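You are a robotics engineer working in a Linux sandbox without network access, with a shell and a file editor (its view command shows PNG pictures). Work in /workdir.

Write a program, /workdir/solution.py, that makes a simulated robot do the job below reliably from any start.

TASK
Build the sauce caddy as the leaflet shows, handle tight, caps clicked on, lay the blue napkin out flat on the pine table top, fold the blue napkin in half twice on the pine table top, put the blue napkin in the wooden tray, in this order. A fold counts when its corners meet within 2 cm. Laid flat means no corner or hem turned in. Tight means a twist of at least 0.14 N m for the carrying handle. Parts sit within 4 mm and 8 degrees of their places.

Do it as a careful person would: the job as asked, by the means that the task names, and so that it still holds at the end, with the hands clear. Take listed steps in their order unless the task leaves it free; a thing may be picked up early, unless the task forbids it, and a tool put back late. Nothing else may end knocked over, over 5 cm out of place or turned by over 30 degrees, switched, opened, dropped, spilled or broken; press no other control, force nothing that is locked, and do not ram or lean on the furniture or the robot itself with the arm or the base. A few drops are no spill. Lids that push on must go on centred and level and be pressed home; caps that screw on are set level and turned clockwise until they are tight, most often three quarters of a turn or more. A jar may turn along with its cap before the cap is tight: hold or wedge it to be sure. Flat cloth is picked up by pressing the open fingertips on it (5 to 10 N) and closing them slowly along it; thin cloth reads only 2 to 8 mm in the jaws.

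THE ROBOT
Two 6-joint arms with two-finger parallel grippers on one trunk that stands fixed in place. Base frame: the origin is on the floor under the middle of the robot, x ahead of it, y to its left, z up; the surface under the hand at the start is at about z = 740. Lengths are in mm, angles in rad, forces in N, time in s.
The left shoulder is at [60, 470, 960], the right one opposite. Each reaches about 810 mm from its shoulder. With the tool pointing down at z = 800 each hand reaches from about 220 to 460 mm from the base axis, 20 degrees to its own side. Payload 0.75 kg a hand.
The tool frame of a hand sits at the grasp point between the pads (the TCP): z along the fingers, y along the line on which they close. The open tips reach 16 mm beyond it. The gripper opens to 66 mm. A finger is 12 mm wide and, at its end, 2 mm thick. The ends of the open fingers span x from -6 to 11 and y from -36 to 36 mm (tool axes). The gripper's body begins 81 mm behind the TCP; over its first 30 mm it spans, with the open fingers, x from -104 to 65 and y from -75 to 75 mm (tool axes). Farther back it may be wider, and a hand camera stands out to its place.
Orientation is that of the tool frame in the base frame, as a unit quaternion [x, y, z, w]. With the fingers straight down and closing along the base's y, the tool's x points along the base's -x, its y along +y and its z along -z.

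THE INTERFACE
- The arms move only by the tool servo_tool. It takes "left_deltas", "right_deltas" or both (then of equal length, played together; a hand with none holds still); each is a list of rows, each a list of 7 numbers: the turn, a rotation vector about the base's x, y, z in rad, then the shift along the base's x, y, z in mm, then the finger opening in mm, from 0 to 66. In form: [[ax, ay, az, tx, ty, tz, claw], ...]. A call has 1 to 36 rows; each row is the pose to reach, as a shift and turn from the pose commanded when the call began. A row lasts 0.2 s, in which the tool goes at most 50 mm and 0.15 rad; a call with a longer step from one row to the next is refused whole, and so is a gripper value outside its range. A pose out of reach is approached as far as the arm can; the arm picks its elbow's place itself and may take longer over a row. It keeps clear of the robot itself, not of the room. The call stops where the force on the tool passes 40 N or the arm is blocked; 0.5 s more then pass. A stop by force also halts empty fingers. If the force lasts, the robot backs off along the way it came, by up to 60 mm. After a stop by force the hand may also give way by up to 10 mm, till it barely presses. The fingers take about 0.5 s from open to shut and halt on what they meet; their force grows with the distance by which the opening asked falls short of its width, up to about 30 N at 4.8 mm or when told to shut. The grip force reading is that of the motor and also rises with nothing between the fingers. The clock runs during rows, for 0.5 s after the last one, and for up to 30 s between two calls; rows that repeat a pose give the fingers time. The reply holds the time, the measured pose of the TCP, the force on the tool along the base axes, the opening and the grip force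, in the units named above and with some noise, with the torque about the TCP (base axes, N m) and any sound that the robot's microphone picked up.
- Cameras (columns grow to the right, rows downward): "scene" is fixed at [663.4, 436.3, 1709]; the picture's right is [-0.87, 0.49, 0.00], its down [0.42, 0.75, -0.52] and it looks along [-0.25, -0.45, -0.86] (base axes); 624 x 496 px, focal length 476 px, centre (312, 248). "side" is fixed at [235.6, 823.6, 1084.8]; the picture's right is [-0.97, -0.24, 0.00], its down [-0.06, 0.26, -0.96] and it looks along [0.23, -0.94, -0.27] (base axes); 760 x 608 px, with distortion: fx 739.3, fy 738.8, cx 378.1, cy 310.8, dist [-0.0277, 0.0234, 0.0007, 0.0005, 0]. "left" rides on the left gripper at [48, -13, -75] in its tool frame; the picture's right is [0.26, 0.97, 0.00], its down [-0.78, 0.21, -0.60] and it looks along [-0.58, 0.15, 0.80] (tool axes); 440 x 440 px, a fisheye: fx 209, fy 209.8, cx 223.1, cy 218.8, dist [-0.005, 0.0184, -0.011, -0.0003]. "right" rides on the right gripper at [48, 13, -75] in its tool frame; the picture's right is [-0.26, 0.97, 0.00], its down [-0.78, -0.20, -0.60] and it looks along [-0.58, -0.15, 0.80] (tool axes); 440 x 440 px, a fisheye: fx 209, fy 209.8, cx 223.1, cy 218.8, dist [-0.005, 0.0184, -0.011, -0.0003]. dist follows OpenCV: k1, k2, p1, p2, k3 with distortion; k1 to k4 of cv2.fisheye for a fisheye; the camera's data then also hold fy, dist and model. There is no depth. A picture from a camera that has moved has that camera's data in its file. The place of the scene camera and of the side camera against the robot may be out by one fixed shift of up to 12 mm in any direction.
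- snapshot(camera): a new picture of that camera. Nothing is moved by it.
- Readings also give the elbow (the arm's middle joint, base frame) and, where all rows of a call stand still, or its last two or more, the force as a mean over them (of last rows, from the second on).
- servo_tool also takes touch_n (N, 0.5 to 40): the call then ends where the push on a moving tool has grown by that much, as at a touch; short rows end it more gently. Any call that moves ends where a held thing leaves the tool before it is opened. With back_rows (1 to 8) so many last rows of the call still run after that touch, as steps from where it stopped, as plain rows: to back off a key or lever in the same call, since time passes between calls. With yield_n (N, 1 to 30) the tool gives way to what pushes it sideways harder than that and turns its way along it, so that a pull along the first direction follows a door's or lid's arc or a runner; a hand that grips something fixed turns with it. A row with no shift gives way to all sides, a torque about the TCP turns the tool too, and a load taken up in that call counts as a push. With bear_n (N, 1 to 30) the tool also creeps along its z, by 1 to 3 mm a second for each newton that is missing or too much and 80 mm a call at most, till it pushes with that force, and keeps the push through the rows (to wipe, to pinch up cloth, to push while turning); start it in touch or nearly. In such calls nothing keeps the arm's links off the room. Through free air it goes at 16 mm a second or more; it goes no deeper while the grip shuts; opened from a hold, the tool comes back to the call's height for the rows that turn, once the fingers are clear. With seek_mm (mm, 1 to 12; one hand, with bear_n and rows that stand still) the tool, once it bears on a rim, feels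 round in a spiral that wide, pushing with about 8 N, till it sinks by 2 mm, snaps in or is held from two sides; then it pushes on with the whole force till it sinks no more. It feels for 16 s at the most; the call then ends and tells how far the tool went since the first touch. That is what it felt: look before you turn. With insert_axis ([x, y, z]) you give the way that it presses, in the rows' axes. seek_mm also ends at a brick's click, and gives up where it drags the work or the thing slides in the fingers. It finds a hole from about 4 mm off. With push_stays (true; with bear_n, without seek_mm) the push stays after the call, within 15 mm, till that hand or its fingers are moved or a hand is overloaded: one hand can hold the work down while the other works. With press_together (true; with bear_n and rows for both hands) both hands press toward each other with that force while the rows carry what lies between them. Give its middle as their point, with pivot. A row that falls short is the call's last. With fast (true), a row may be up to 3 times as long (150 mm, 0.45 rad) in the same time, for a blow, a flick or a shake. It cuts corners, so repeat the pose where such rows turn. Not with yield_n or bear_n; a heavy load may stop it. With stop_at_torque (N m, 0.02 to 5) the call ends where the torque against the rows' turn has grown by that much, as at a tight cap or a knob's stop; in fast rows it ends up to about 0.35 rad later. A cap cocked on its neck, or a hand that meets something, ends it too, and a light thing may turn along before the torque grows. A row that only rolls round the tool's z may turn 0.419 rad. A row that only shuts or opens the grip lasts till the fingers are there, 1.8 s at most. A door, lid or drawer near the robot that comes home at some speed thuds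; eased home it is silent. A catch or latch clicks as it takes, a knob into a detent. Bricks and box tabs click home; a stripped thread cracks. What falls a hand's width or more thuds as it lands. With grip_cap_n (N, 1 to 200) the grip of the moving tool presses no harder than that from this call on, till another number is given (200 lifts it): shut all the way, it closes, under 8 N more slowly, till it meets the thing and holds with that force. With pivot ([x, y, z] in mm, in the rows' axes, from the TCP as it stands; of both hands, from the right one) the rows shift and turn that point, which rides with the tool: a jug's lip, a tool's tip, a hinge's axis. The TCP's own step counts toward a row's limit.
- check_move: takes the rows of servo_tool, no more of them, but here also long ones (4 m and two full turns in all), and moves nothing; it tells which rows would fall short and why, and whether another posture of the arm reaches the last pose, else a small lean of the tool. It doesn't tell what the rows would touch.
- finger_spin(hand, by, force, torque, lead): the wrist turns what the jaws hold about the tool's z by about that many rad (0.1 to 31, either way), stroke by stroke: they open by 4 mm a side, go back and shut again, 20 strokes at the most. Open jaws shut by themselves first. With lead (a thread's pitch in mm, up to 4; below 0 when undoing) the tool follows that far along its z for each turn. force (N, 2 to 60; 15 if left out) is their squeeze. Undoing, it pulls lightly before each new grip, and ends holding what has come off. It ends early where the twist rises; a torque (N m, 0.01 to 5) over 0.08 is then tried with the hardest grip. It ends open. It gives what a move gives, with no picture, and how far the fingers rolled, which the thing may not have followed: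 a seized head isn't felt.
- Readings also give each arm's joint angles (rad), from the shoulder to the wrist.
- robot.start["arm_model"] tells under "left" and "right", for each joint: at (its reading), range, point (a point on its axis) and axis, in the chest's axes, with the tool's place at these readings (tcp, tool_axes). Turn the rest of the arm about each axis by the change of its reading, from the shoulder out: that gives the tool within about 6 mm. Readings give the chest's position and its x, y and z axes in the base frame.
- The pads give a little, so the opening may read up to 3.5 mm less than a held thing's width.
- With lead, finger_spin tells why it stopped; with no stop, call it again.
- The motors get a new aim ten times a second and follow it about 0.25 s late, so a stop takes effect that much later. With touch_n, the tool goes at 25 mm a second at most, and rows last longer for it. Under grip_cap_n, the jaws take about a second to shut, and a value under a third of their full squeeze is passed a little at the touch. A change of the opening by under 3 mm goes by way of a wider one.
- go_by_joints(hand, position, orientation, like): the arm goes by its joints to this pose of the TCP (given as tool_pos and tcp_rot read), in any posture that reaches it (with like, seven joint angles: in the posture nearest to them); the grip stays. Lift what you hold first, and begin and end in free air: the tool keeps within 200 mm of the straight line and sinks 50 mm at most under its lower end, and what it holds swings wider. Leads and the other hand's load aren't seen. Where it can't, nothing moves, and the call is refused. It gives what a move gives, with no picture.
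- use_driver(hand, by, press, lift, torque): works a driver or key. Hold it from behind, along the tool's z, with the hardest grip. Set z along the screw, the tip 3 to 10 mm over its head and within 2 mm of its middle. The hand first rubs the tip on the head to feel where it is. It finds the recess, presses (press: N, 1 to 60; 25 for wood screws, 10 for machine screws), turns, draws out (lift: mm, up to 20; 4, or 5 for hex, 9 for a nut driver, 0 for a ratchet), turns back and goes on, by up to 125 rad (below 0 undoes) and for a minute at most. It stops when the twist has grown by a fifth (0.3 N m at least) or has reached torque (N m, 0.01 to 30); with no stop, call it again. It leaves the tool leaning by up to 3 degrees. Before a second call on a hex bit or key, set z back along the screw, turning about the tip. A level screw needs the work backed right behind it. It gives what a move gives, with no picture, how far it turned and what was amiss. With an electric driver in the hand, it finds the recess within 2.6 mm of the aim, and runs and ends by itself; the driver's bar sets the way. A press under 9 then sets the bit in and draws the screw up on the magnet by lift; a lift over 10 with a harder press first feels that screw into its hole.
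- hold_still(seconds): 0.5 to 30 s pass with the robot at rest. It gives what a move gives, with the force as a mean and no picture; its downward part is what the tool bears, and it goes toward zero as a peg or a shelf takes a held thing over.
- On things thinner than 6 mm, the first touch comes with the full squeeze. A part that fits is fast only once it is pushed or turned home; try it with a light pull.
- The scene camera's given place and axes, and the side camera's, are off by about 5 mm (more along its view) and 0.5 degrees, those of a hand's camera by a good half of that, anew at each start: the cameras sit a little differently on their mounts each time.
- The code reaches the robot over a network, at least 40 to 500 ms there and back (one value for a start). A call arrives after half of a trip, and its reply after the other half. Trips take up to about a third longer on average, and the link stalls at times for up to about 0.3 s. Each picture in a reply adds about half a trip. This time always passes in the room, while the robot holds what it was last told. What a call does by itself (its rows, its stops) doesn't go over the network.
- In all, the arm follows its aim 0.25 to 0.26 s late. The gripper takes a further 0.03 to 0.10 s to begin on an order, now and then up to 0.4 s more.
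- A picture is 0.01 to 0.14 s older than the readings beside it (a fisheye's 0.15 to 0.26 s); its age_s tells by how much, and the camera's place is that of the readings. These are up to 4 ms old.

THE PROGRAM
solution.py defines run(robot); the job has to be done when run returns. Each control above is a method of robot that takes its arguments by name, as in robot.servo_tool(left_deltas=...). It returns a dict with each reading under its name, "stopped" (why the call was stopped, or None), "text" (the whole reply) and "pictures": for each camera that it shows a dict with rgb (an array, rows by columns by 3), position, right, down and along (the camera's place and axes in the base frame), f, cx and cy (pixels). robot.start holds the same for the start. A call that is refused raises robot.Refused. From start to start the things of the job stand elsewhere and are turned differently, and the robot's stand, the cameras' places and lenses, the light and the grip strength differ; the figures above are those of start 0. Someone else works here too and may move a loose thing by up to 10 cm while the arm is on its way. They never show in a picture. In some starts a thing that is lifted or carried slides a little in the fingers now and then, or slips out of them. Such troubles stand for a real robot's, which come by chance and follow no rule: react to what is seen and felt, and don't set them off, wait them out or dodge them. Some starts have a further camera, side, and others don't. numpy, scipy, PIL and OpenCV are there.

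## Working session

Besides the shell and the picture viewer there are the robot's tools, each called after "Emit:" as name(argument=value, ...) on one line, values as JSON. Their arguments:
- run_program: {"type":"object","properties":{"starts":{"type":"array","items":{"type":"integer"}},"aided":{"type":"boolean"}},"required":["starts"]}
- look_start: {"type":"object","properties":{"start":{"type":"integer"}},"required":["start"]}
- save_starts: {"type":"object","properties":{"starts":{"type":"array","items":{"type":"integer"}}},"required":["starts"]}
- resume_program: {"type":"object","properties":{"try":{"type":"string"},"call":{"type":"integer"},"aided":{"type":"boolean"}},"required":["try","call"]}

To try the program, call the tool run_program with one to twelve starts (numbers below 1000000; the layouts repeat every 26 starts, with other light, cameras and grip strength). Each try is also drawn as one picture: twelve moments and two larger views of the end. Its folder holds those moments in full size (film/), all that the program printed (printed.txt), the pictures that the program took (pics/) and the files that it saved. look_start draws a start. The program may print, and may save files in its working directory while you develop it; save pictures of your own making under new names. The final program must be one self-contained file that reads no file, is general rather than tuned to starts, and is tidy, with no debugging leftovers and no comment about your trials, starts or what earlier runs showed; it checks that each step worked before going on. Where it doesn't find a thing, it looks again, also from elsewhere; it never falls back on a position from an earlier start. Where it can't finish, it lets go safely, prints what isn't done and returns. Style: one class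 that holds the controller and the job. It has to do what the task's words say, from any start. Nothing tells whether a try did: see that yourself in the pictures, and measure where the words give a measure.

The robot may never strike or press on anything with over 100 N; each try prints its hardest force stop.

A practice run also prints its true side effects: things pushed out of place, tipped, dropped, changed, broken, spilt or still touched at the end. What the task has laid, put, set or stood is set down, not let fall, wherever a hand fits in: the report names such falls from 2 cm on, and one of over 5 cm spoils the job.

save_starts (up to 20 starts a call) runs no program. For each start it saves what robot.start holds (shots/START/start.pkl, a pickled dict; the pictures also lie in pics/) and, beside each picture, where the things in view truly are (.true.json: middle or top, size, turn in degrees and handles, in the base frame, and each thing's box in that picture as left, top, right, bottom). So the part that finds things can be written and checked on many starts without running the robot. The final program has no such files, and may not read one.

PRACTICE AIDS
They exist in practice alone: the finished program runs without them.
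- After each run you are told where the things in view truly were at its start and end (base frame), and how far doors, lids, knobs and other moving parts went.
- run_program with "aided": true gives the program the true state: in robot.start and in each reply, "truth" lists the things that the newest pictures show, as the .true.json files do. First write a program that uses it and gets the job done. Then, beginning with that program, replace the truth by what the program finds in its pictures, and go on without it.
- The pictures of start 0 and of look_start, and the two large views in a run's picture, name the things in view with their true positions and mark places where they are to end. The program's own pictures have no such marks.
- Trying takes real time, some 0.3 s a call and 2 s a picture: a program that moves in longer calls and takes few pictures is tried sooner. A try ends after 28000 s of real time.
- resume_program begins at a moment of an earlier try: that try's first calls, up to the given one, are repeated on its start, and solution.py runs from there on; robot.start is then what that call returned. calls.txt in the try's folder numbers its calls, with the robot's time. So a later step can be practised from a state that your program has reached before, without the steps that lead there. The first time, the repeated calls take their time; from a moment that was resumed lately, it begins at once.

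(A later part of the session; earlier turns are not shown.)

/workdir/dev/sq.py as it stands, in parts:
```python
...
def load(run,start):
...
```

```bash
cd /workdir; cat src/50_motion.py src/10_geometry.py src/99_run.py
```

```text
class Job:
    """Controls the robot and does the job. A step that can't be done raises RuntimeError."""

    def __init__(self, robot):
        self.robot = robot
        self.reading = dict(robot.start)
        self.snaps = self.steps_done = 0
        self.things = {}
        self.heap = np.zeros((0, 3))
        self.bench = self.napkin = None
        self.cameras = {}
        self.arms = {}
        for name, picture in robot.start['pictures'].items():
            camera = self.cameras[name] = Record(pine=None, mount=self.camera_pose(picture))
            if name in HANDS:
                camera.mount = compose(invert(self.read_pose(name)), camera.mount)
                camera.error = unknown([.006] * 3 + [3, 3, 6])
                self.arms[name] = Record(
                    error=unknown([.025, .02, .02, .06, .04, .05, 5, 5, 5]), gap=OPEN, load=None,
                    play=np.radians([.08, .5, .4, .15, .25, .1]), slack=np.zeros(6))
            else:
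                camera.error = unknown([.009] * 3 + [8, 8, 12])

    # ------------------------------------------------------------ moving

    def call(self, control, **arguments):
        reply = getattr(self.robot, control)(**arguments)
        self.reading.update(reply)
        self.snaps += any(line.startswith('heard') and 'snap' in line for line in reply['text'].split('\n'))
        self.follow_up()
        return reply

    def read_pose(self, hand):
        return (np.array(self.reading[hand + '_tool_pos'], float),
                Rotation.from_quat(self.reading[hand + '_tcp_rot']).as_matrix())

    def gap(self, hand):
        return self.reading[hand + '_finger_gap']

    def joints(self, hand):
        return inverse(hand, *self.read_pose(hand), self.reading[hand + '_joint angles'][4])

    def joints_for(self, hand, pose, roll=0.):
        error = self.arms[hand].error.value
        return inverse(hand, pose[0] - error[6:], pose[1], roll) - error[:6]

    def tool(self, hand, joints=None):
        """Where the tool truly is, now or at these joint readings."""
        error = self.arms[hand].error.value
        pos, rot = forward(hand, (self.joints(hand) if joints is None else joints) + error[:6])
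        return pos + error[6:], rot

    def send(self, steps, **options):
        """Plays (shift, turn) steps, counted from the present command, in calls of legal size."""
        still = (np.zeros(3), np.eye(3))
        rows = {hand: [still] for hand in steps}
        for row in zip(*steps.values()):
            count = 1 + int(max(max(norm(pos - done[-1][0]) / 49.5,
                                    norm(turn_vector(rot @ done[-1][1].T)) / .148)
                                for (pos, rot), done in zip(row, rows.values())))
            for step, done in zip(row, rows.values()):
                done += between(done[-1], step, count)
        for first in range(0, max(map(len, rows.values())) - 1, 36):
            reply = self.call('servo_tool', **options, **{
                hand + '_deltas': [np.r_[turn_vector(rot @ done[first][1].T), pos - done[first][0],
                                         self.arms[hand].gap].tolist()
                                   for pos, rot in done[first + 1:first + 37]]
                for hand, done in rows.items()})
            if reply['stopped'] or 'out of reach' in reply['text']:
                return {**reply, 'stopped': reply['stopped'] or 'out of reach'}
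        return reply

    def stay(self, hands, rows, **options):
        return self.send({hand: [(np.zeros(3), np.eye(3))] * rows for hand in hands}, **options)

    def grip(self, hand, gap, **options):
        self.arms[hand].gap = gap
        return self.stay([hand], 4, **options)

    def slide_fingers(self, hands, gap, drifts=None, **options):
        """Opens or shuts the fingers slowly; for each mm that they shut, a hand turns and shifts by its drift."""
        for _ in range(4):
            count = int(max(abs(gap - self.gap(hand)) for hand in hands) / 4) + 2
            rows = {}
            for hand in hands:
                gaps = np.clip([*np.linspace(self.gap(hand), gap, count), gap, gap], 0, OPEN)
                moves = np.outer(gaps[0] - gaps[1:], drifts[hand] if drifts else np.zeros(6))
                rows[hand + '_deltas'] = np.c_[moves, gaps[:-1]].tolist()
                self.arms[hand].gap = gap
            reply = self.call('servo_tool', **rows, **options)
            if not reply['stopped'] and all(abs(self.gap(hand) - gap) < 10 for hand in hands):
                break

    def follow(self, tracks, speed=1., rest=0, **options):
        """Moves along tracks of joint angles, leading each joint by the lag that weight and friction cause."""
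        poses = [[forward(hand, q) for q in track] for hand, track in tracks.items()]
        lengths = np.max([[max(norm(b[0] - a[0]) / 36, norm(turn_vector(b[1] @ a[1].T)) / .11)
                           for a, b in zip(way, way[1:])] for way in poses], 0)
        marks = np.r_[0, np.cumsum(lengths + 1e-6)]
        time = np.linspace(0, 1, int(marks[-1] / speed) + 3)[1:]
        eased = marks[-1] * (time - .1 * np.sin(2 * np.pi * time) - .025 * np.sin(4 * np.pi * time))
        steps, before = {}, {}
        for hand, track in tracks.items():
            arm = self.arms[hand]
            before[hand], last, steps[hand] = arm.slack, track[0], []
            start = forward(hand, last - sag(last) + arm.slack * arm.play)
            for q in np.transpose([np.interp(eased, marks, joint) for joint in np.transpose(track)]):
                arm.slack = np.clip(arm.slack + (q - last) / .0015, -1, 1)
                pos, rot = forward(hand, q - sag(q) + arm.slack * arm.play)
                steps[hand].append((pos - start[0], rot @ start[1].T))
                last = q
            steps[hand] += steps[hand][-1:] * rest
        reply = self.send(steps, **options)
        if not (reply['stopped'] or options) and marks[-1] < 5:
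            for hand, track in tracks.items():
                arm = self.arms[hand]
                reversal = (arm.slack - before[hand]) * (abs(track[-1] - track[0]) > .02)
                short = np.clip(track[-1] - self.joints(hand), -.012, .012)
                arm.play = np.clip(arm.play + .07 * reversal * short, 0, .022)
        return reply

    def line(self, hand, poses, start=None):
        """The track that leads straight from pose to pose."""
        track = [self.joints(hand) if start is None else start]
        for a, b in zip([self.tool(hand, track[0]), *poses], poses):
            for pose in between(a, b, 12):
                track.append(self.joints_for(hand, pose, track[-1][3]))
        return track

    def swing(self, hand, pose):
        """The track on which all joints turn evenly to a pose."""
        return list(np.linspace(self.joints(hand), self.joints_for(hand, pose), 25))

    def move(self, hand, *poses, **options):
        return self.follow({hand: self.line(hand, poses)}, **options)

    def settle(self, hand, pose, tolerance=1.5, tries=4):
        """Moves to a pose, and on until the soft arm has really got there."""
        for _ in range(tries):
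            pos, rot = self.tool(hand)
            if (norm((pose[0] - pos) * (1, 1, .4)) < tolerance
                    and norm(turn_vector(pose[1] @ rot.T)) < .015 * tolerance):
                return True
            if self.move(hand, pose, speed=.5, rest=1)['stopped']:
                break
        return False

    def empty_hands(self):
        return [hand for hand in HANDS if self.arms[hand].gap > 0]

    def rest_pose(self, hand):
        return np.array([290., 600. * SIDE[hand], 1060.]), pointing(.3 * SIDE[hand])

"""Builds the sauce caddy, then spreads the napkin, folds it twice and lays it in the tray.

Lengths are in mm and angles in rad. A pose is a position and a rotation matrix in the base
frame. The arms and cameras are calibrated against the things on the table at the start, and
every thing is looked at again just before and after it is handled.
"""
from itertools import permutations, product
from types import SimpleNamespace as Record

import cv2
import numpy as np
from scipy.interpolate import CubicHermiteSpline
from scipy.ndimage import gaussian_filter1d, minimum_filter1d
from scipy.spatial import KDTree
from scipy.spatial.transform import Rotation

FAR, LEFT, UP = np.eye(3)
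TABLE = 740.
GAMMA = 1.9

STEPS = ('build the sauce caddy', 'lay the napkin flat', 'fold it in half', 'fold it in half again',
         'put it in the tray')

# The robot.
HANDS = ('left', 'right')
SIDE = {'left': 1, 'right': -1}
OTHER = {'left': 'right', 'right': 'left'}
SHOULDER = {hand: np.array([60., 470. * SIDE[hand], 960.]) for hand in HANDS}
UPPER_ARM, CRANK, FOREARM, HAND_LENGTH = 305.94, 0.1974, 300., 199.7
JOINT_LOW = np.array([-2.9, -1.7, 0.52, -2.9, -1.7, -2.9])
JOINT_HIGH = np.array([2.9, 1.205, 2.9, 2.9, 2.08, 2.9])
STAND = np.array([130., 860.])  # The x and z of the upper front edge of what the arms stand on.
OPEN, HOVER = 66., 55.
FINGERTIP = np.array([3.7, 0., 16.])
TILTS = np.array([0, .15, .3, .45, .6, .7, .8, .9, 1., 1.2, 1.45, -.15, -.3, -.5])
# The inner and outer edge of the shut finger on the tool's +y side: (outward along y, tip, root).
FINGER_EDGES = [(-1, (-2.7, .15, 12), (-19.7, 5, -35)), (1, (9.35, 2.85, 12), (14.7, 14.65, -15))]
# The left hand's first views: its place, the spot it points at, its heading. The right mirrors it.
SURVEY = [(330, 540, 1090, 430, 440, -.3), (500, 600, 1040, 520, 420, -1.4),
          (540, 340, 1020, 530, 290, -2.2), (390, 380, 980, 400, 240, -.4),
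          (320, 230, 1110, 450, 170, -.2), (400, 50, 1050, 500, -20, -.5),
          (410, 100, 990, 450, 190, 1.), (470, 310, 1010, 620, 300, 0.)]

# The things. Round ones are given by their outline, as (radius, height) from the foot up.
PROFILE = {
    'bottle': [(20.5, 0), (22.5, 2), (22.5, 72), (12, 83), (12, 93.5), (10.5, 95)],
    'cap': [(15.6, 0), (15.8, 14), (5, 15), (2.3, 32)],
    'salt': [(20.5, 0), (22.5, 2), (22.5, 69), (17, 74.5), (8, 76)],
    'handle': [(12, 0), (12, 12), (6, 13), (6, 114), (10, 114), (15, 120), (15, 136), (10, 142)],
}
CYLINDERS = {'bottle': [(22.5, 0, 78), (12, 78, 95)], 'cap': [(16, 0, 14), (5, 14, 32)],
             'salt': [(22.5, 0, 76)], 'handle': [(12, 0, 12), (6, 12, 114), (15, 114, 142)]}
# Where each part is gripped: the height on it, that point's place in the tool frame, the width there.
GRASP = {'bottle': (90., (3, 0, 11), 24.), 'cap': (8., (3, 0, 11), 32.),
         'salt': (62., (3, 0, 9), 45.), 'handle': (128., (0, 0, 4), 30.)}
# The tilts at which fallen parts come to rest, and where they are gripped then.
FALLS = {'bottle': [1.571], 'cap': [1.571, 2.2], 'salt': [1.571], 'handle': [1.546]}
FALLEN_GRASP = {'bottle': (58., (3, 0, 6), 45.), 'cap': (8., (3, 0, 9), 32.),
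                'salt': (56., (3, 0, 6), 45.), 'handle': (75., (3, 0, 7), 12.)}
CAP_TILTS = (-.6, .85)  # The tool's tilts at which it can set a cap on the table.
BOX = {'caddy': (68., 68., 28.), 'tray': (110., 110., 22.), 'table': (350., 700., 0.)}
WELL_OFFSET, WELL_RADIUS, WELL_FLOOR = 36., 23.4, 8.
CAP_SEAT = 84.
NAPKIN, FLAT, HALVED = 300., 289., 145.
LEAFLET_HALF, LEAFLET_LEAN, LEAFLET_HEIGHT, LEAFLET_DEPTH = 210., 152., 265., 193.
SAUCES = ('green', 'yellow', 'red')
# The leaflet's plan, seen from above with the caddy's brass plate toward -y.
WELL_OF = {'red': (-1, 1), 'yellow': (1, 1), 'green': (-1, -1), 'white': (1, -1)}


# ---------------------------------------------------------------- geometry

def rot_x(angle):
    c, s = np.cos(angle), np.sin(angle)
    return np.array([[1., 0, 0], [0, c, -s], [0, s, c]])


def rot_y(angle):
    c, s = np.cos(angle), np.sin(angle)
    return np.array([[c, 0, s], [0, 1., 0], [-s, 0, c]])


def rot_z(angle):
    c, s = np.cos(angle), np.sin(angle)
    return np.array([[c, -s, 0], [s, c, 0], [0, 0, 1.]])


def turn(vector):
    return cv2.Rodrigues(np.array(vector, float))[0]


def turn_vector(rot):
    return Rotation.from_matrix(rot).as_rotvec()


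def norm(v):
    return np.linalg.norm(v, axis=-1)


def unit(v):
    return v / (norm(v)[..., None] + 1e-9)


def bearing(v):
    return np.arctan2(v[1], v[0])


def wrap(angle, period=2 * np.pi):
    return (angle + period / 2) % period - period / 2


def least_turned(rot, former):
    """Of the four rotations in which a square looks the same, the nearest to the former one."""
    return rot_z(wrap(bearing((rot @ former.T)[:, 0]), np.pi / 2)) @ former


def at_height(point, z):
    return np.array([point[0], point[1], z], float)


def compose(a, b):
    return a[0] + a[1] @ b[0], a[1] @ b[1]


def invert(pose):
    return -pose[0] @ pose[1], pose[1].T


def ring(radius, z, count):
    angle = np.arange(count) * 2 * np.pi / count
    return np.c_[radius * np.cos(angle), radius * np.sin(angle), np.full(count, float(z))]


def grid(centre, half_x, half_y, step):
    x, y = np.meshgrid(np.arange(-half_x, half_x + .1, step), np.arange(-half_y, half_y + .1, step))
    return np.c_[x.ravel(), y.ravel(), np.zeros(x.size)] + centre


def pointing(heading, tilt=0., spin=0.):
    """A tool that points down, tilted toward the heading, then spun about its own z."""
    return rot_z(heading) @ rot_y(np.pi - tilt) @ rot_z(spin)


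def aimed(direction, heading):
    """A tool that points along the direction, with its camera looking toward the heading."""
    z = unit(direction)
    y = unit(np.cross(rot_z(heading)[:, 0], z))
    return np.c_[np.cross(y, z), y, z]


def arm_frames(hand, q):
    """Elbow, wrist and tool rotation at the joint angles q."""
    sign = -SIDE[hand]
    upper = rot_z(sign * q[0]) @ rot_y(q[1] + CRANK)
    fore = upper @ rot_y(q[2] - CRANK)
    elbow = SHOULDER[hand] + upper[:, 2] * UPPER_ARM
    rot = fore @ rot_z(sign * q[3]) @ rot_y(q[4]) @ rot_z(sign * q[5])
    return elbow, elbow + fore[:, 2] * FOREARM, rot


def forward(hand, q):
    _, wrist, rot = arm_frames(hand, q)
    return wrist + rot[:, 2] * HAND_LENGTH, rot


def inverse(hand, pos, rot, roll=0.):
    """Joint angles for a pose, the forearm's nearest to roll; beyond reach, the stretched arm's."""
    sign = -SIDE[hand]
    wrist = pos - rot[:, 2] * HAND_LENGTH - SHOULDER[hand]
    span = norm(wrist)
    heading, pitch = bearing(wrist), np.arccos(wrist[2] / span)
    excess = UPPER_ARM ** 2 - FOREARM ** 2
    upper = pitch - np.arccos(min(1., (span ** 2 + excess) / (2 * UPPER_ARM * span)))
    fore = pitch + np.arccos(np.clip((span ** 2 - excess) / (2 * FOREARM * span), -1, 1))
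    m = (rot_z(heading) @ rot_y(fore)).T @ rot
    bend = 1 if np.cos(sign * np.arctan2(m[1, 2], m[0, 2]) - roll) > 0 else -1
    return np.array([sign * heading, upper - CRANK, fore - upper + CRANK,
                     sign * bearing(bend * m[:, 2]), bend * np.arccos(np.clip(m[2, 2], -1, 1)),
                     sign * np.arctan2(bend * m[2, 1], -bend * m[2, 0])])


def sag(q):
    """How far the joints give way under the arm's weight."""
    upper, fore = np.sin([q[1] + CRANK, q[1] + q[2]])
    return np.array([0, .019 * upper + .008 * fore, .007 * fore, 0, 0, 0])


def within_limits(q):
    return ((q > JOINT_LOW) & (q < JOINT_HIGH)).all(-1)


def between(a, b, count):
    """Evenly spaced poses after a, up to b."""
    swing = turn_vector(b[1] @ a[1].T)
    return [(a[0] + (b[0] - a[0]) * t, turn(swing * t) @ a[1])
            for t in np.arange(1, count + 1) / count]



def run(robot):
    Job(robot).run()
```

```bash
cd /workdir/dev; cat t.py; echo ------; cat x2.py; echo -----; cat keys.py; echo ----; cat ff; echo ----; cat build.py; echo ----; cat wrap.py
```

```text
#resume 064_start216 207
P.update(aim=26,out=[(-40,265),(120,130),(165,110)],back=[[(110,80),(50,40)],[(20,20),(0,11)]])
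P.update(n2=dict(left=(-6,32,18,.03,1),right=(-6,32,18,.03,1)))
c=np.array([[574.,-134,742],[574,7,742],[277,3,742],[278,-141,742]])
for step in (job.fold_along,):
    job.say('STEP',step.__name__);r=step(c);job.give_up_hold();c=quadrangle(job.view_napkin())
------
rng=np.random.default_rng(int(abs(job.reading['left_tool_pos'][0]*10+job.reading['right_tool_pos'][1]*1000)))
key=KEYS.get(int(round(job.reading['left_tool_pos'][0]*10)),'A')
def clear(job,t,to):
    for _ in range(3):
        c=job.grasp_costs('right',t,(t.pos,t.rot),22)
        if job.pick('right',t,TILTS[c.argmin()]):
            s=job.free_spots(t);job.set_down('right',s[norm(s-to).argmin()]);break
        if t.pos is None:job.locate(t)
def prep(job):
    job.survey();job.say('VAR',key)
    c=job.things['caddy'];d=rot_z(.245)@LEFT;R=pointing(.245-np.pi/2);p=at_height(c.pos-d*92,TABLE+36)
    job.park('right');job.arms['left'].gap=OPEN;job.travel('left',(p+UP*70,R));job.move('left',(p,R),speed=.4,rest=1);job.move('left',(p+d*105,R),speed=.3,rest=1)
    job.move('left',(p+d*90,R),(p+d*90+UP*120,R));c.pos=np.array([366.,273,TABLE]);job.park('left')
    job.attempt(clear,job,job.things['handle'],(430,-620,TABLE))
    job.attempt(clear,job,min((t for t in job.things.values() if t.kind=='cap'),key=lambda t:abs(t.pos[1])),(560,-620,TABLE))
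    job.heap=np.zeros((0,3));job.free_hands();job.say('BUILT')
    job.choose_bench=lambda:np.array([420.,-20,TABLE]);job.bench=job.choose_bench()
def cycle(job,tray):
    c=job.lay_flat()
    for step in (job.fold_across,job.fold_along):
        for _ in range(3):
            job.say('STEP',step.__name__);r=step(c);job.give_up_hold();c=quadrangle(job.view_napkin())
            if r:break
    if tray:
        job.say('STEP tray');job.draw_into_tray(c);job.give_up_hold();job.view_in_tray()
def limit(T):
    view=job.view_napkin
    def v():
        o=view()
        if job.reading['t']>T:raise KeyError('time')
        return o
    job.view_napkin=v
-----
import pickle,sys,json
S=[8+26*k for k in range(12)];K={}
for i,s in enumerate(S):
    st=pickle.load(open(f'/workdir/shots/{s}/start.pkl','rb'))
    K[int(round(st['left_tool_pos'][0]*10))]=sys.argv[1][i%len(sys.argv[1])]
    if len(sys.argv)>2:
        j=json.load(open(f'/workdir/shots/{s}/pics/000_scene.true.json'));j=j if isinstance(j,list) else j['things']
        print(s,'side' in st['pictures'],st['left_tool_pos'],[t.get('own_corners') for t in j if 'napkin' in t['name']],[t['centre'] for t in j if 'leaf' in t['name']])
assert len(K)==12
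print('KEYS=',K)
----
#!/bin/bash
# ff run: log + side views + final top view
grep -h "SHUT\|LEVEL\|HANG\|NAP\|LANDED\|AIM\|STOP\|Error\|measure corner\|False" ../runs/0$1_start*/log.txt | cut -c1-210
MM=${MM:-330} python3 fv.py $1 500 3 $(ls -d ../runs/0$1_start* | sed 's/.*start//')
python3 - <<F
import cv2,glob,numpy as np
a=cv2.imread('../v/a.png');T=[cv2.resize(cv2.imread(f)[45:-45,45:-45],(300,300)) for f in sorted(glob.glob('../runs/0$1_start*/top_*.png'))][-(a.shape[0]//300):]
T+=[0*a[:300,:300]]*(a.shape[0]//300-len(T));cv2.imwrite('../v/a.png',np.hstack([a,np.vstack(T)]))
F
----
"""build.py final | build.py dev 'python statements using job'"""
import sys,glob
src=''.join(open(f).read() for f in sorted(glob.glob('/workdir/src/*.py')))
open('/workdir/dev/sol.py','w').write(src)
if len(sys.argv)>1:
    if sys.argv[1]=='dev':
        body=sys.argv[2] if len(sys.argv)>2 else 'job.run()'
        if body.endswith('.py'): body=open(body).read()
        src+='\n\nBODY='+repr(body)+'\n'+open('/workdir/dev/wrap.py').read()
    open('/workdir/solution.py','w').write(src)
compile(src,'x','exec')
----
import pickle, traceback, time as _time
cv2.setNumThreads(1)
class Recorder:
    def __init__(s,rb):
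        s.rb=rb;s.start=rb.start;s.Refused=rb.Refused;s.f=open('rec.pkl','wb');s.n=0;s.put('start',{},rb.start)
    def put(s,name,k,r):
        r=dict(r);r['pictures']={c:{**p,'rgb':cv2.imencode('.png',p['rgb'])[1]} for c,p in r.get('pictures',{}).items()}
        pickle.dump((name,k,r),s.f);s.f.flush()
    def __getattr__(s,name):
        def f(**k):
            r=getattr(s.rb,name)(**k);s.n+=1;s.put(name,k,r);return r
        return f
exec(open('/workdir/dev/hooks.py').read())
def run(robot):
    m=__import__('re').match(r'#resume (\S+) (\d+)',BODY)
    job=DevJob.restore(Recorder(robot),m[1],int(m[2])) if m else DevJob(Recorder(robot));t0=_time.time()
    try: exec(open('/workdir/dev/cx.py').read()+BODY,{**globals(),'job':job})
    except Exception:
        job.say(traceback.format_exc());print(traceback.format_exc().splitlines()[-1])
    job.keep();job.say('END real',round(_time.time()-t0),'cpu',round(_time.process_time()))
```

```bash
cd /workdir/dev; cat hooks.py; echo ------; cat cx.py; echo -----; cat fv.py; echo ----; cat ../runs/067_start216/log.txt | cut -c1-260 | tail -60
```

```text
np.set_printoptions(precision=2,suppress=True,linewidth=200)
TNAME={'caddy':'sauce caddy','salt':'salt shaker','handle':'carrying handle','tray':'wooden tray','table':'pine table top','leaflet':'leaflet',**{f'{c} bottle':f'{c} squeeze bottle' for c in SAUCES},**{f'{c} cap':f'{c} nozzle cap' for c in SAUCES}}
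class DevJob(Job):
    logfile='log.txt'
    def __init__(s,robot):
        s.T={t['name']:t for t in robot.start.get('truth',[])};s.views=[]
        super().__init__(robot)
    def say(s,*a):
        with open(s.logfile,'a') as f: print('%d t%.0f'%(s.robot.n,s.reading['t']),*a,file=f)
    def dump(s):
        return {k:v for k,v in vars(s).items() if k not in('robot','reading','views','things','arms','logfile') and not callable(v)}|dict(
          things={n:{k:(v.name if k=='base' and v else v) for k,v in vars(t).items() if k not in('pose','unknowns')} for n,t in s.things.items()},
          arms={h:{k:(v.name if k=='load' and v else v) for k,v in vars(a).items()} for h,a in s.arms.items()})
    @classmethod
    def restore(c,robot,run,n):
        f=open(f'/workdir/runs/{run}/states.pkl','rb')
        while True:
            m,d=pickle.load(f)
            if m==n:break
        s=c.__new__(c);s.robot=robot;robot.n=n;s.reading=dict(robot.start);vars(s).update(d)
        s.things={k:Record(**{'fall':0.,**t}) for k,t in d['things'].items()};s.arms={h:Record(**a) for h,a in d['arms'].items()}
        for t in s.things.values():t.base=s.things.get(t.base)
        for a in s.arms.values():a.load=s.things.get(a.load)
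        return s
    def keep(s):
        if s.logfile=='log.txt':
            with open('states.pkl','ab') as f:pickle.dump((s.robot.n,s.dump()),f)
    def call(s,control,**k):
        s.keep()
        r=super().call(control,**k)
        s.T.update({t['name']:t for t in r.get('truth',[])})
        x=[l.replace('; the commanded pose is now the measured one','')[:150] for l in r['text'].split('\n') if l and not l.startswith(('left_','right_','chest','t:','stops so far','left joints','right joints'))]
        if control!='snapshot' and (x or r['stopped']): s.say('  <',control,{a:b for a,b in k.items() if 'deltas' not in a and a!='insert_axis'},'STOP' if r['stopped'] else '',x)
        return r
    def truth(s,name): return s.T.get(TNAME.get(name,name))
    def tr(s,name):
        t=s.truth(name)
        return t and '[T %s z%s tilt %s yaw %s]'%(t['centre'][:2],t['foot_top_z'],t.get('tilt'),t['yaw'])
    def measure(s,views,thing,*a,**k):
        p=thing.pos;r=super().measure(views,thing,*a,**k)
        if len(views)<6 and k.get('reaches')!=(12,7,4,2) and not(len(a)>2 and a[2][0]==5):s.say('  measure',thing.name,thing.pos.round(1),'d',(thing.pos-p).round(1),'axis',np.degrees(thing.rot[:2,2]).round(1),'share %.2f'%r,s.tr(thing.name) or '')
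        return r
    def settle(s,hand,pose,*a,**k):
        n=s.robot.n;r=super().settle(hand,pose,*a,**k);p,R=s.tool(hand)
        s.say('  settle',s.robot.n-n,(p-pose[0]).round(1),np.degrees(turn_vector(R@pose[1].T)).round(1));return r
    def press(s,hand,*a,**k):
        p=s.tool(hand)[0];r=super().press(hand,*a,**k);L=s.arms[hand].load
        s.say('  press',a,k,'moved',(s.tool(hand)[0]-p).round(1),'F',s.reading[hand+'_ft_force'],'gap',s.gap(hand),'load-seat',(L.pos-s.seat(L)[0]).round(1) if L is not None and L.base is not None else '');return r
def _short(x):
    if isinstance(x,Record):return getattr(x,'name','rec')
    if isinstance(x,np.ndarray):return str(x.round(1).tolist()) if x.size<13 and x.shape!=(3,3) else 'arr'
    if isinstance(x,(list,tuple)):return '('+','.join(map(_short,x[:6]))+')'
    if isinstance(x,dict):return '{'+','.join(f'{k}:{_short(v)}' for k,v in x.items())+'}'
    if isinstance(x,float):return '%.2f'%x
    return getattr(x,'__name__',str(x))
def _trace(name):
    import functools
    def f(s,*a,**k):
        s.say('>',name,_short(a));r=getattr(Job,name)(s,*a,**k)
        if r is not None:s.say('=',name,_short(r),'gaps',s.gap('left'),s.gap('right'))
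        return r
    if hasattr(Job,name):setattr(DevJob,name,functools.wraps(getattr(Job,name))(f))
for _n in open('/workdir/dev/traced.txt').read().split():_trace(_n)
def pairs(t):
    C=np.array(t['own_corners']);return [(f'{a}{b}',int(round(norm(C[a]-C[b])))) for a in range(4) for b in range(a) if norm(C[a]-C[b])<70]
def _draw(s,tag,vs,o,marks=()):
    t=s.truth('blue napkin');c=np.array([420.,0,TABLE+2]) if o is None else (o.min(0)+o.max(0))/2
    s.say('NAP',tag,*([np.array(t['own_corners']).astype(int).tolist(),'open',round(100*t.get('lies_open',0)),t.get('top_z'),pairs(t)] if t else []))
    P=grid(c,220,220,1).reshape(441,441,3).transpose(1,0,2)[::-1,::-1]
    acc=0;W=0
    for v in vs:
        px=project(v,P);w=(sample(v.free,px)*(sample(np.maximum(v.maps['cloth'],v.maps['bare']),px)+.01)*v.focal[0]/norm(P-v.pos)*abs(unit(P-v.pos)[...,2]))**8+1e-25
        acc=acc+w[...,None]*sample(v.smooth,px)/s.cameras[v.name].pine*(200,160,105);W=W+w[...,None]
    im=np.ascontiguousarray((255*np.clip(acc/W,0,1)**.8).astype(np.uint8)[...,::-1])
    uv=lambda p:(220-(np.asarray(p,float)-c)[...,1::-1])
    if o is not None:
        dots(im,uv(o[::4]),1,(0,255,255),4)
        K=corners_of(o);s.say('   area %.0f'%area(o)**.5,[(*k.pos[:2].astype(int).tolist(),int(np.degrees(k.angle)),int(k.blunt)) for k in K])
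        for k in K:dots(im,uv(k.pos),1,(0,160,0),20)
    if t:
        for i,p in enumerate(t['own_corners']):dots(im,uv(p),1,(0,0,255),14);cv2.putText(im,str(i),tuple((uv(p)+4).astype(int).tolist()),0,.45,(0,0,255))
    for m in marks:dots(im,uv(m),1,(255,255,255),24)
    cv2.putText(im,f'{s.robot.n} {tag} {c[:2].astype(int)}',(3,14),0,.5,(0,0,0))
    if s.logfile=='log.txt':cv2.imwrite('top_%04d.png'%s.robot.n,im)
    return im
DevJob.draw=_draw
def dots(im,uv,sc,col,r=7):
    for u in np.reshape(uv,(-1,2)):
        if np.abs(u).max()<2000:cv2.circle(im,tuple((((u+.5)*sc-.5)*8).astype(int).tolist()),r,col,-1,cv2.LINE_AA,3)
def _hang(s,tag):
    s.look('side' if 'side' in s.cameras else 'scene');t=s.truth('blue napkin')
    s.say('HANG',tag,*([np.array(t['own_corners']).astype(int).tolist(),pairs(t)] if t else []),'tips',s.fingertips('left').round(),s.fingertips('right').round(),'span %.1f'%norm(s.fingertips('left')-s.fingertips('right')),'Fy',s.reading['left_ft_force'][1],s.reading['right_ft_force'][1],'g',s.gap('left'),s.gap('right'))
DevJob.hang=_hang
------

-----
"""fv.py run size cols start:from:to ... : zoomed side/scene pictures at HANG moments"""
from replay import *
import re
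ims=[];sz=int(sys.argv[2]);cols=int(sys.argv[3])
for a in sys.argv[4:]:
    s,lo,hi=(a.split(':')+[0,9999])[:3] if ':' not in a else a.split(':')
    d=f'/workdir/runs/{int(sys.argv[1]):03d}_start{s}';L=records(d);first=pickle.load(open(d+'/states.pkl','rb'))[0]
    for l in open(d+'/log.txt'):
        if (m:=re.search(r'^(\d+) .*HANG (\w+) (\[\[.*?\]\])',l)) and int(lo)<=int(m[1])<=int(hi) and m[2] not in os.environ.get('SKIP','').split():
            p=list(dec(L[int(m[1])-first][2])['pictures'].values())[0];C=np.array(eval(m[3]),float)
            c=(C.min(0)+C.max(0))/2;c[2]=min(max(c[2],760),1000);c[0]=max(c[0],335) if c[1]>-230 else c[0];v=c-p['position'];z=v@p['along']
            u=np.array([p['cx'],p['cy']])+p['f']*np.array([v@p['right'],v@p['down']])/z;k=sz/(float(os.environ.get('MM',330))*p['f']/z)
            im=cv2.warpAffine(p['rgb'][...,::-1],np.array([[k,0,sz/2-k*u[0]],[0,k,sz*.3-k*u[1]]]),(sz,int(sz*.6)),flags=cv2.INTER_CUBIC)
            cv2.putText(im,f'{s}:{m[1]} {m[2]}',(2,11),0,.4,(0,0,255));ims.append(im)
ims+=[0*ims[0]]*(-len(ims)%cols)
cv2.imwrite('/workdir/v/a.png',np.vstack([np.hstack(ims[i:i+cols]) for i in range(0,len(ims),cols)]))
----
207 t390 STEP fold_along
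207 t390 > fold ([[574.0, -134.0, 742.0], [574.0, 7.0, 742.0], [277.0, 3.0, 742.0], [278.0, -141.0, 742.0]],{left:(-6,32,18,0.03,1),right:(-6,32,18,0.03,1)})
207 t390 > take ({left:rec,right:rec})
207 t390 > hover ({left:rec,right:rec})
209 t397 = hover True gaps 37.7 38.0
210 t397 AIM left [-0.1  2.7  0. ] -2.0 dip 0.03 38.0 0.0
211 t397 AIM right [-1.3  0.9  0. ] -0.3 dip 0.03 38.0 0.0
211 t397 > pinch ({left:rec,right:rec})
211 t397 FORCE 8
213 t401   settle 2 [-0.6  0.3 -0.2] [ 0.1  0.  -0.2]
214 t402   settle 1 [0.3 1.1 0.9] [ 0.  -0.1  0.2]
217 t407 LANDED {'left': [-0.0, -1.4, 4.3, 0.033], 'right': [1.7, 2.6, 1.0, 0.027]}
218 t410 SHUT {'left': [18.0, -3.6, 4.7, 0.249], 'right': [24.5, 0.6, 0.9, 0.257]}
219 t412 = pinch True gaps 3.0 1.8
219 t412 = take True gaps 3.0 1.8
222 t414 HANG held [[566, -133, 741], [553, -121, 742], [311, -142, 783], [305, -139, 783]] [('10', 18), ('32', 7)] tips [307. -14. 777.] [ 313. -121.  781.] span 107.6 Fy -3.3 1.4 g 3.0 1.8
226 t423 HANG taut [[259, -108, 795], [276, -126, 826], [271, -136, 1073], [266, -135, 1074]] [('10', 40), ('32', 5)] tips [ 270.   -7. 1069.] [ 269. -116. 1076.] span 108.9 Fy -6.2 5.4 g 3.0 1.8
228 t429 HANG half [[290, -76, 741], [327, -94, 748], [511, -133, 840], [507, -133, 841]] [('10', 42), ('32', 4)] tips [512.  -5. 857.] [ 512. -114.  846.] span 109.0 Fy 2.4 -0.1 g 3.0 1.8
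231 t429   measure corner [300.3  53.9 742. ] d [-19.7  53.5   0. ] axis [-0.  0.] share 0.26 
231 t429   measure corner [ 292.6 -102.8  742. ] d [-27.4  21.7   0. ] axis [-0. -0.] share 0.37 
233 t434 HANG back [[292, -78, 741], [330, -95, 747], [368, -101, 779], [363, -100, 780]] [('10', 42), ('21', 50), ('31', 47), ('32', 5)] tips [375.  28. 782.] [370. -82. 783.] span 109.9 Fy -4.8 4.3 g 3.0 1.8
236 t434   measure corner [319.2  40.8 742. ] d [ 18.9 -13.1   0. ] axis [0. 0.] share 0.37 
236 t434   measure corner [293.6 -91.6 742. ] d [ 1.  11.1  0. ] axis [-0. -0.] share 0.34 
238 t438 HANG back [[279, -82, 741], [321, -93, 740], [318, -99, 746], [315, -99, 746]] [('10', 43), ('20', 43), ('21', 9), ('30', 40), ('31', 10), ('32', 3)] tips [344.  28. 753.] [323. -81. 749.] span 110.7 Fy -5.1 1.8 g 2.9 1.8
241 t445 HANG off [[280, -84, 741], [321, -95, 740], [307, -99, 741], [312, -97, 741]] [('10', 42), ('20', 31), ('21', 15), ('30', 35), ('31', 9), ('32', 5)] tips [343.  32. 847.] [322. -82. 848.] span 115.8 Fy -0.7 0.3 g 29.7 30.1
241 t445 = fold True gaps 29.7 30.1
241 t445 > give_up_hold ()
245 t451   measure tray [ 378.6 -352.8  740. ] d [-0.  -0.1 -0. ] axis [ 0. -0.] share 0.90 [T [377.0, -354.0] z[740.0, 762.0] tilt 0 yaw -91.0]
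245 t451 NAP view [[280, -84, 741], [321, -95, 740], [307, -99, 741], [312, -97, 741]] open 27 764.0 [('10', 42), ('20', 31), ('21', 15), ('30', 35), ('31', 9), ('32', 5)]
245 t451    area 145 [(325, -103, 151, 9), (445, -100, 94, 5), (448, 38, 89, 5), (313, 31, 125, 4), (282, -75, 110, 3)]
245 t451 END real 157 cpu 2
```

```bash
cd /workdir/dev; grep -n "def fold" -A55 src_bak4/85_napkin.py | sed -n 1,75p; grep -n "def fold_spot" -A12 src_bak4/25_cloth.py; tail -3 src_bak4/25_cloth.py; cat st.py; python3 st.py 56 2>&1 | tail -60
```

```text
296:    def fold(self, corners, depth, width):
297-        """Lays the far corners on the near ones."""
298-        def ways(*stations):
299-            return {hand: [(start + (inside(targets[hand], *holds[hand]) - start) * share + UP * z,
300-                            rot_y(-P['tilt'] * share ** 2) @ rots[hand]) for share, z in stations]
301-                    for hand, start in starts.items()}
302-
303-        spots, targets = {}, {hand: corner_of(corners, -FAR, LEFT * SIDE[hand]) for hand in HANDS}
304-        for hand in HANDS:
305-            corner = corner_of(corners, FAR, LEFT * SIDE[hand])
306-            spots[hand] = nip_spot(corner.pos, unit(inside(corner, 1, 1) - inside(corner, 0, 0)),
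307-                                   -corner.rot[:, 0], depth, width)
308-            spots[hand].strict = 9
309-        if not self.take(spots):
310-            return False
311-        self.hang('held')
312-        starts = {hand: at_height(self.fingertips(hand), TABLE) for hand in HANDS}
313-        holds = {hand: abs(starts[hand] - spot.pos + spot.inward * depth)[:2] + (P['short'], 0)
314-                 for hand, spot in spots.items()}
315-        self.say('HOLDS', holds)
316-        rots = {hand: self.tool(hand)[1] for hand in HANDS}
317-        if not self.lead(ways((.2, 50), (.4, 88), (.55, 100), (.7, 90)), .4, rest=2):
318-            return False
319-        views = [self.look_past_arms(name) for name in ('scene', *HANDS)]
320-        for target in targets.values():
321-            self.measure_corner(views, target)
322-        if not (self.lead(ways((.87, 58), (.98, 28), (1, P['z'] + 4)), .35) and self.lead(ways((1, P['z'])), .3)):
323-            return False
324-        self.hang('down')
325-        outward = {hand: target.rot[:, 0] for hand, target in targets.items()}
326-        if P['wipe']:
327-            self.slide_fingers(HANDS, 16., {hand: -outward[hand] for hand in HANDS})
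328-            self.lead({hand: [(self.fingertips(hand) + outward[hand] * P['wipe'], self.tool(hand)[1])]
329-                       for hand in HANDS}, .2)
330-            self.lift(HANDS, 100, .4)
331-        else:
332-            self.release(HANDS, {hand: -outward[hand] for hand in HANDS})
333-        self.hang('off')
334-        self.napkin = corners.mean(0) - FAR * NAPKIN / 4
335-        return True
336-
337-    def swivel(self, corners):
338-        """Slides the napkin round by a quarter turn under the fingertips."""
339-        spots = {hand: press_spot(inside(corner_of(corners, -FAR * SIDE[hand], LEFT * SIDE[hand]), 25, 25))
340-                 for hand in HANDS}
341-        if not self.hover(spots):
342-            return
343-        self.touch_down(spots, 3)
344-        start = (corners.mean(0), corner_of(corners, FAR, LEFT).rot)
345-        way = between(start, (at_height(self.bench, start[0][2]), rot_z(np.pi / 2)), 4)
346-        self.lead({hand: [compose(pose, compose(invert(start), (self.fingertips(hand), self.upright(hand))))
347-                          for pose in way] for hand in HANDS}, .4, bear_n=3, insert_axis=[0, 0, -1])
348-        self.hang('swivelled')
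349-        self.lift(HANDS, 80)
350-        self.napkin = self.bench
351-
--
389:    def fold_across(self, corners):
390-        return self.fold(corners, P['d1'], P['w1'])
391-
392:    def fold_along(self, corners):
393-        if np.ptp(corners[:, 1]) > np.ptp(corners[:, 0]):
394-            self.swivel(corners)
395-            corners = quadrangle(self.view_napkin())
396-        return self.fold(corners, P['d2'], P['w2'])
397-
398-    def view_in_tray(self):
399-        """The napkin's outline if it lies wholly in the tray, else None."""
400-        view, tray = self.find_tray()[-1], self.things['tray']
401-        outline = cloth_outline([view], tray.pos + UP * 10, 250, 250, 2)
402-        self.draw('tray', [view], outline)
403-        if outline is None or abs((outline - tray.pos) @ tray.rot).max() > BOX['tray'][0] - 4:
404-            return None
405-        return outline
406-
P = dict(dip=lambda: .03, depth=12., tilt=.5, wipe=0, short=0., d1=14., w1=30., d2=19., w2=38., lip=20., z=8.)


"""st.py run: one line per start with the flatten attempts"""
import sys,glob,re
for d in sorted(glob.glob(f'/workdir/runs/{int(sys.argv[1]):03d}_start*'),key=lambda d:int(d.split('start')[1])):
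    s=open(d+'/log.txt').read();s=s[s.find('BUILT') if 'BUILT' in s else 0:];o=[]
    for l in s.split('\n'):
        if m:=re.search(r'NAP (\w+).* open (\d+) \S+ (.*)',l):o.append(m[2])
        elif '= pinch False' in l:o.append('p!(%s,%s)'%tuple(round(float(x)) for x in l.split()[-2:]))
        elif '> trail' in l:o.append('T')
        elif '= trail False' in l or '= spread False' in l or '= fold False' in l:o.append('!')
        elif m:=re.search(r'> spread \((-?)',l):o.append('S'+(m[1] or '+'))
        elif m:=re.search(r'CYCLE (\w+)',l):o.append('<'+m[1]+'>')
        elif '= take False' in l:o.append('t!')
        elif m:=re.search(r'STEP (\w+)',l):o.append('['+m[1]+']')
        elif 'out of reach' in l:o.append('r')
        elif 'passed its limit' in l:o.append('F')
        elif 'blocked' in l:o.append('B')
    print(*re.findall(r'VAR (\S+)',open(d+'/log.txt').read())[:1],d.split('start')[1]+':',' '.join(o))
A 8: 19 T 24 S+ 61 p!(0,0) t! 62 S- 99 [fold_across] p!(0,2) t! ! 98 [fold_across] 51 [fold_along] 52 r r 26 26 T 20 T 29 S+ 44 S- 97 [fold_across] 46 [fold_along] 46 r r r 25 [tray] 26
B 34: 19 T 25 S+ 64 p!(0,0) t! 64 p!(0,2) t! 65 p!(0,1) t! 65 p!(0,1) t! 66 p!(0,1) t! 67 S- 98 [fold_across] 50 [fold_along] 50 r r r 26 26 [tray] 25
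A 60: 19 T 25 p!(0,2) t! 27 S+ 62 p!(0,0) t! 65 p!(0,1) t! 66 S- 97 [fold_across] 52 [fold_along] 51 24 24 [tray] 28
B 86: 19 T 26 S- 77 S+ 95 S+ 97 [fold_across] p!(0,2) t! ! 97 [fold_across] 50 [fold_along] 50 26 26 [tray] 26
A 112: 19 T 25 S+ 52 p!(0,2) t! 54 S+ 58 S+ 59 p!(0,1) t! 60 p!(0,1) t! 61 S- 99 [fold_across] p!(0,1) t! ! 98 [fold_across] p!(0,1) t! ! 99 [fold_across] 51 [fold_along] 51 21 21 [tray] 21
B 138: 19 T 26 T 26 p!(0,2) t! 26 T 25 T 28 p!(0,2) t! 29 S- 56 p!(1,0) t! 57 S- 60 p!(2,0) t! 62 S- 58 p!(2,0) t! 60 S- 67 S+ 94 S+ 95
A 164: 19 T 27 S+ 50 S- 82 p!(0,2) t! 82 S+ 96 p!(0,2) t! 95 S+ 96 S+ 99 [fold_across] p!(0,2) t! ! 99 [fold_across] 51 [fold_along] 51 p!(0,2) t! ! 49 [fold_along] 26 26 [tray] 29
B 190: 19 T 27 S- 38 S+ 59 r S+ 83 S- 96 [fold_across] 46 [fold_along] 46 r r r r 25 25 T 21 T 27 p!(1,0) t! 28 T 39 p!(0,66) t! 39 S- 69 S+ 97
A 216: 19 T 25 S+ 50 S- 99 [fold_across] 44 [fold_along] 45 22 22 T 20 p!(66,0) t! 21 T 45 S+ 86 S+ 88 S- 97 p!(2,0) t! 97 S+ 97
B 242: 19 T 27 T 25 S+ 53 S- 97 [fold_across] 43 [fold_along] 42 22 22 [tray] 24
A 268: 19 T 27 S- 52 p!(0,2) t! 54 p!(0,2) t! 54 S+ 96 p!(2,0) t! 95 r p!(2,0) t! 95 S+ 97 S- 97 p!(2,0) t! 96 S+ 97 p!(2,0) t! 95 S+ 96 S- 99 [fold_across] p!(0,2) t! ! 97 [fold_across] 42
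B 294: 19 T 26 S+ 70 p!(0,0) t! 71 p!(2,0) t! 71 p!(2,0) t! 71 S- ! T 34 S+ 95 p!(2,0) t! 94 S- 98 S+ 97 r p!(0,1) t! 97 r r S+ 88 r S+ 93 p!(0,2) t! 94
```

```bash
cd /workdir/dev; for s in 8 34 60 86 112 164 190 216 242 268; do echo "== $s"; awk '/STEP/{p=1} p' ../runs/056_start$s/log.txt | grep "STEP\|NAP" | head -14 | sed 's/\[\[.*\]\] open/open/' | cut -c1-150; done
```

```text
== 8
181 t314 STEP fold_across
207 t344 NAP view open 98 751.0 []
207 t344 STEP fold_across
241 t381 NAP view open 51 749.0 [('10', 4), ('32', 8)]
241 t381 STEP fold_along
255 t413 NAP view open 52 749.0 [('10', 4), ('32', 8)]
289 t450 NAP view open 26 762.0 [('20', 19), ('30', 14), ('32', 7)]
293 t452 NAP view open 26 762.0 [('20', 19), ('30', 14), ('32', 7)]
317 t499 NAP view open 20 772.0 [('10', 10), ('30', 50), ('31', 42)]
342 t551 NAP view open 29 775.0 [('21', 52), ('31', 60), ('32', 19)]
374 t608 NAP view open 44 776.0 [('32', 13)]
406 t662 NAP view open 97 758.0 []
406 t662 STEP fold_across
439 t698 NAP view open 46 771.0 [('21', 35), ('30', 38)]
== 34
295 t459 STEP fold_across
329 t498 NAP view open 50 756.0 [('10', 11), ('32', 22)]
329 t498 STEP fold_along
342 t528 NAP view open 50 757.0 [('10', 11), ('32', 23)]
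378 t570 NAP view open 26 761.0 [('10', 36), ('20', 13), ('21', 25), ('30', 32), ('31', 14), ('32', 19)]
382 t572 NAP view open 26 761.0 [('10', 36), ('20', 13), ('21', 25), ('30', 32), ('31', 14), ('32', 19)]
382 t572 STEP tray
409 t625 NAP tray open 25 770.0 [('10', 40), ('20', 9), ('21', 34), ('30', 27), ('31', 16), ('32', 20)]
== 60
242 t421 STEP fold_across
276 t462 NAP view open 52 754.0 [('10', 23), ('32', 19)]
276 t462 STEP fold_along
290 t492 NAP view open 51 757.0 [('10', 26), ('32', 18)]
323 t534 NAP view open 24 777.0 [('10', 18), ('20', 49), ('21', 31), ('30', 35), ('31', 17), ('32', 14)]
327 t536 NAP view open 24 777.0 [('10', 18), ('20', 49), ('21', 31), ('30', 35), ('31', 17), ('32', 14)]
327 t536 STEP tray
356 t594 NAP tray open 28 775.0 [('20', 55), ('21', 42), ('30', 57), ('31', 27), ('32', 15)]
== 86
184 t395 STEP fold_across
211 t433 NAP view open 97 752.0 []
211 t433 STEP fold_across
245 t480 NAP view open 50 769.0 [('10', 14), ('32', 8)]
245 t480 STEP fold_along
258 t511 NAP view open 50 770.0 [('10', 13), ('32', 6)]
293 t560 NAP view open 26 758.0 [('10', 4), ('20', 15), ('21', 16), ('30', 23), ('31', 21), ('32', 16)]
297 t564 NAP view open 26 758.0 [('10', 4), ('20', 15), ('21', 16), ('30', 23), ('31', 21), ('32', 16)]
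297 t564 STEP tray
325 t623 NAP tray open 26 765.0 [('10', 5), ('20', 14), ('21', 15), ('30', 25), ('31', 23), ('32', 18)]
== 112
307 t572 STEP fold_across
335 t610 NAP view open 98 752.0 []
335 t610 STEP fold_across
363 t648 NAP view open 99 751.0 []
363 t648 STEP fold_across
397 t691 NAP view open 51 755.0 [('10', 5), ('32', 23)]
397 t691 STEP fold_along
410 t723 NAP view open 51 755.0 [('10', 5), ('32', 19)]
444 t767 NAP view open 21 764.0 [('10', 17), ('20', 50), ('21', 35), ('30', 35), ('31', 22), ('32', 21)]
448 t770 NAP view open 21 764.0 [('10', 17), ('20', 50), ('21', 35), ('30', 35), ('31', 22), ('32', 21)]
448 t770 STEP tray
476 t826 NAP tray open 21 770.0 [('10', 16), ('20', 53), ('21', 38), ('30', 40), ('31', 26), ('32', 20)]
== 164
302 t535 STEP fold_across
329 t566 NAP view open 99 750.0 []
329 t566 STEP fold_across
362 t600 NAP view open 51 749.0 [('21', 6), ('30', 4)]
362 t600 STEP fold_along
376 t632 NAP view open 51 748.0 [('21', 6), ('30', 5)]
402 t661 NAP view open 49 762.0 [('21', 7), ('30', 13)]
402 t661 STEP fold_along
435 t698 NAP view open 26 770.0 [('10', 39), ('20', 39), ('21', 2), ('30', 48), ('31', 18), ('32', 16)]
439 t700 NAP view open 26 770.0 [('10', 39), ('20', 39), ('21', 2), ('30', 48), ('31', 18), ('32', 16)]
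439 t700 STEP tray
467 t750 NAP tray open 29 772.0 [('10', 28), ('20', 26), ('21', 4), ('30', 29), ('31', 27), ('32', 30)]
== 190
219 t407 STEP fold_across
254 t447 NAP view open 46 758.0 [('10', 21), ('32', 17)]
254 t447 STEP fold_along
268 t479 NAP view open 46 759.0 [('10', 19), ('32', 18)]
302 t517 NAP view open 25 768.0 [('10', 15), ('32', 19)]
306 t519 NAP view open 25 768.0 [('10', 15), ('32', 19)]
329 t565 NAP view open 21 770.0 [('10', 43), ('20', 46), ('21', 24), ('31', 34), ('32', 40)]
352 t615 NAP view open 27 788.0 [('10', 45)]
379 t649 NAP view open 28 782.0 [('10', 40)]
402 t697 NAP view open 39 772.0 [('31', 21)]
424 t730 NAP view open 39 771.0 [('31', 21)]
457 t788 NAP view open 69 763.0 []
492 t852 NAP view open 97 751.0 []
== 216
155 t304 STEP fold_across
188 t345 NAP view open 44 774.0 [('10', 45), ('32', 32)]
188 t345 STEP fold_along
201 t376 NAP view open 45 776.0 [('10', 45), ('32', 25)]
235 t420 NAP view open 22 788.0 [('30', 65), ('32', 15)]
239 t423 NAP view open 22 788.0 [('30', 65), ('32', 15)]
262 t469 NAP view open 20 787.0 [('20', 64), ('30', 36), ('32', 54)]
281 t501 NAP view open 21 783.0 [('20', 68), ('30', 27), ('32', 61)]
304 t549 NAP view open 45 781.0 [('20', 17)]
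335 t614 NAP view open 86 763.0 []
367 t678 NAP view open 88 763.0 []
398 t732 NAP view open 97 761.0 []
426 t773 NAP view open 97 762.0 []
460 t841 NAP view open 97 759.0 []
== 242
180 t400 STEP fold_across
214 t452 NAP view open 43 766.0 [('10', 55), ('32', 38)]
214 t452 STEP fold_along
228 t488 NAP view open 42 766.0 [('10', 52), ('32', 45)]
262 t540 NAP view open 22 771.0 [('10', 62), ('20', 18), ('21', 45), ('30', 31), ('32', 47)]
266 t544 NAP view open 22 771.0 [('10', 62), ('20', 18), ('21', 45), ('30', 31), ('32', 47)]
266 t544 STEP tray
294 t608 NAP tray open 24 768.0 [('20', 34), ('21', 47), ('30', 30), ('32', 45)]
== 268
466 t763 STEP fold_across
492 t794 NAP view open 97 752.0 []
492 t794 STEP fold_across
526 t833 NAP view open 42 764.0 [('10', 27), ('32', 41)]
```

```bash
cd /workdir/dev; cat ../shots/216/pics/000_scene.true.json | python3 -c "
import json,sys
j=json.load(sys.stdin);j=j if isinstance(j,list) else j['things']
print([t for t in j if 'napkin' in t['name']])"; cat ../runs/067_start216/printed.txt | tail; ls ../runs/067_start216; MM=430 ./ff 67 > /dev/null
```

```text
[{'name': 'blue napkin', 'centre': [447.0, -52.0, 761.0], 'corners': [[375.0, -77.0, 741.0], [463.0, -133.0, 762.0], [515.0, 38.0, 754.0], [447.0, 32.0, 767.0]], 'top_z': 793.0, 'own_corners': [[450.0, -18.0, 741.0], [419.0, -131.0, 742.0], [411.0, -1.0, 741.0], [507.0, 41.0, 740.0]], 'lies_open': 0.19, 'box': [314, 219, 381, 281]}]
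calls.txt
film
film.png
log.txt
pics
printed.txt
rec.pkl
solution.py
states.pkl
top_0245.png
```

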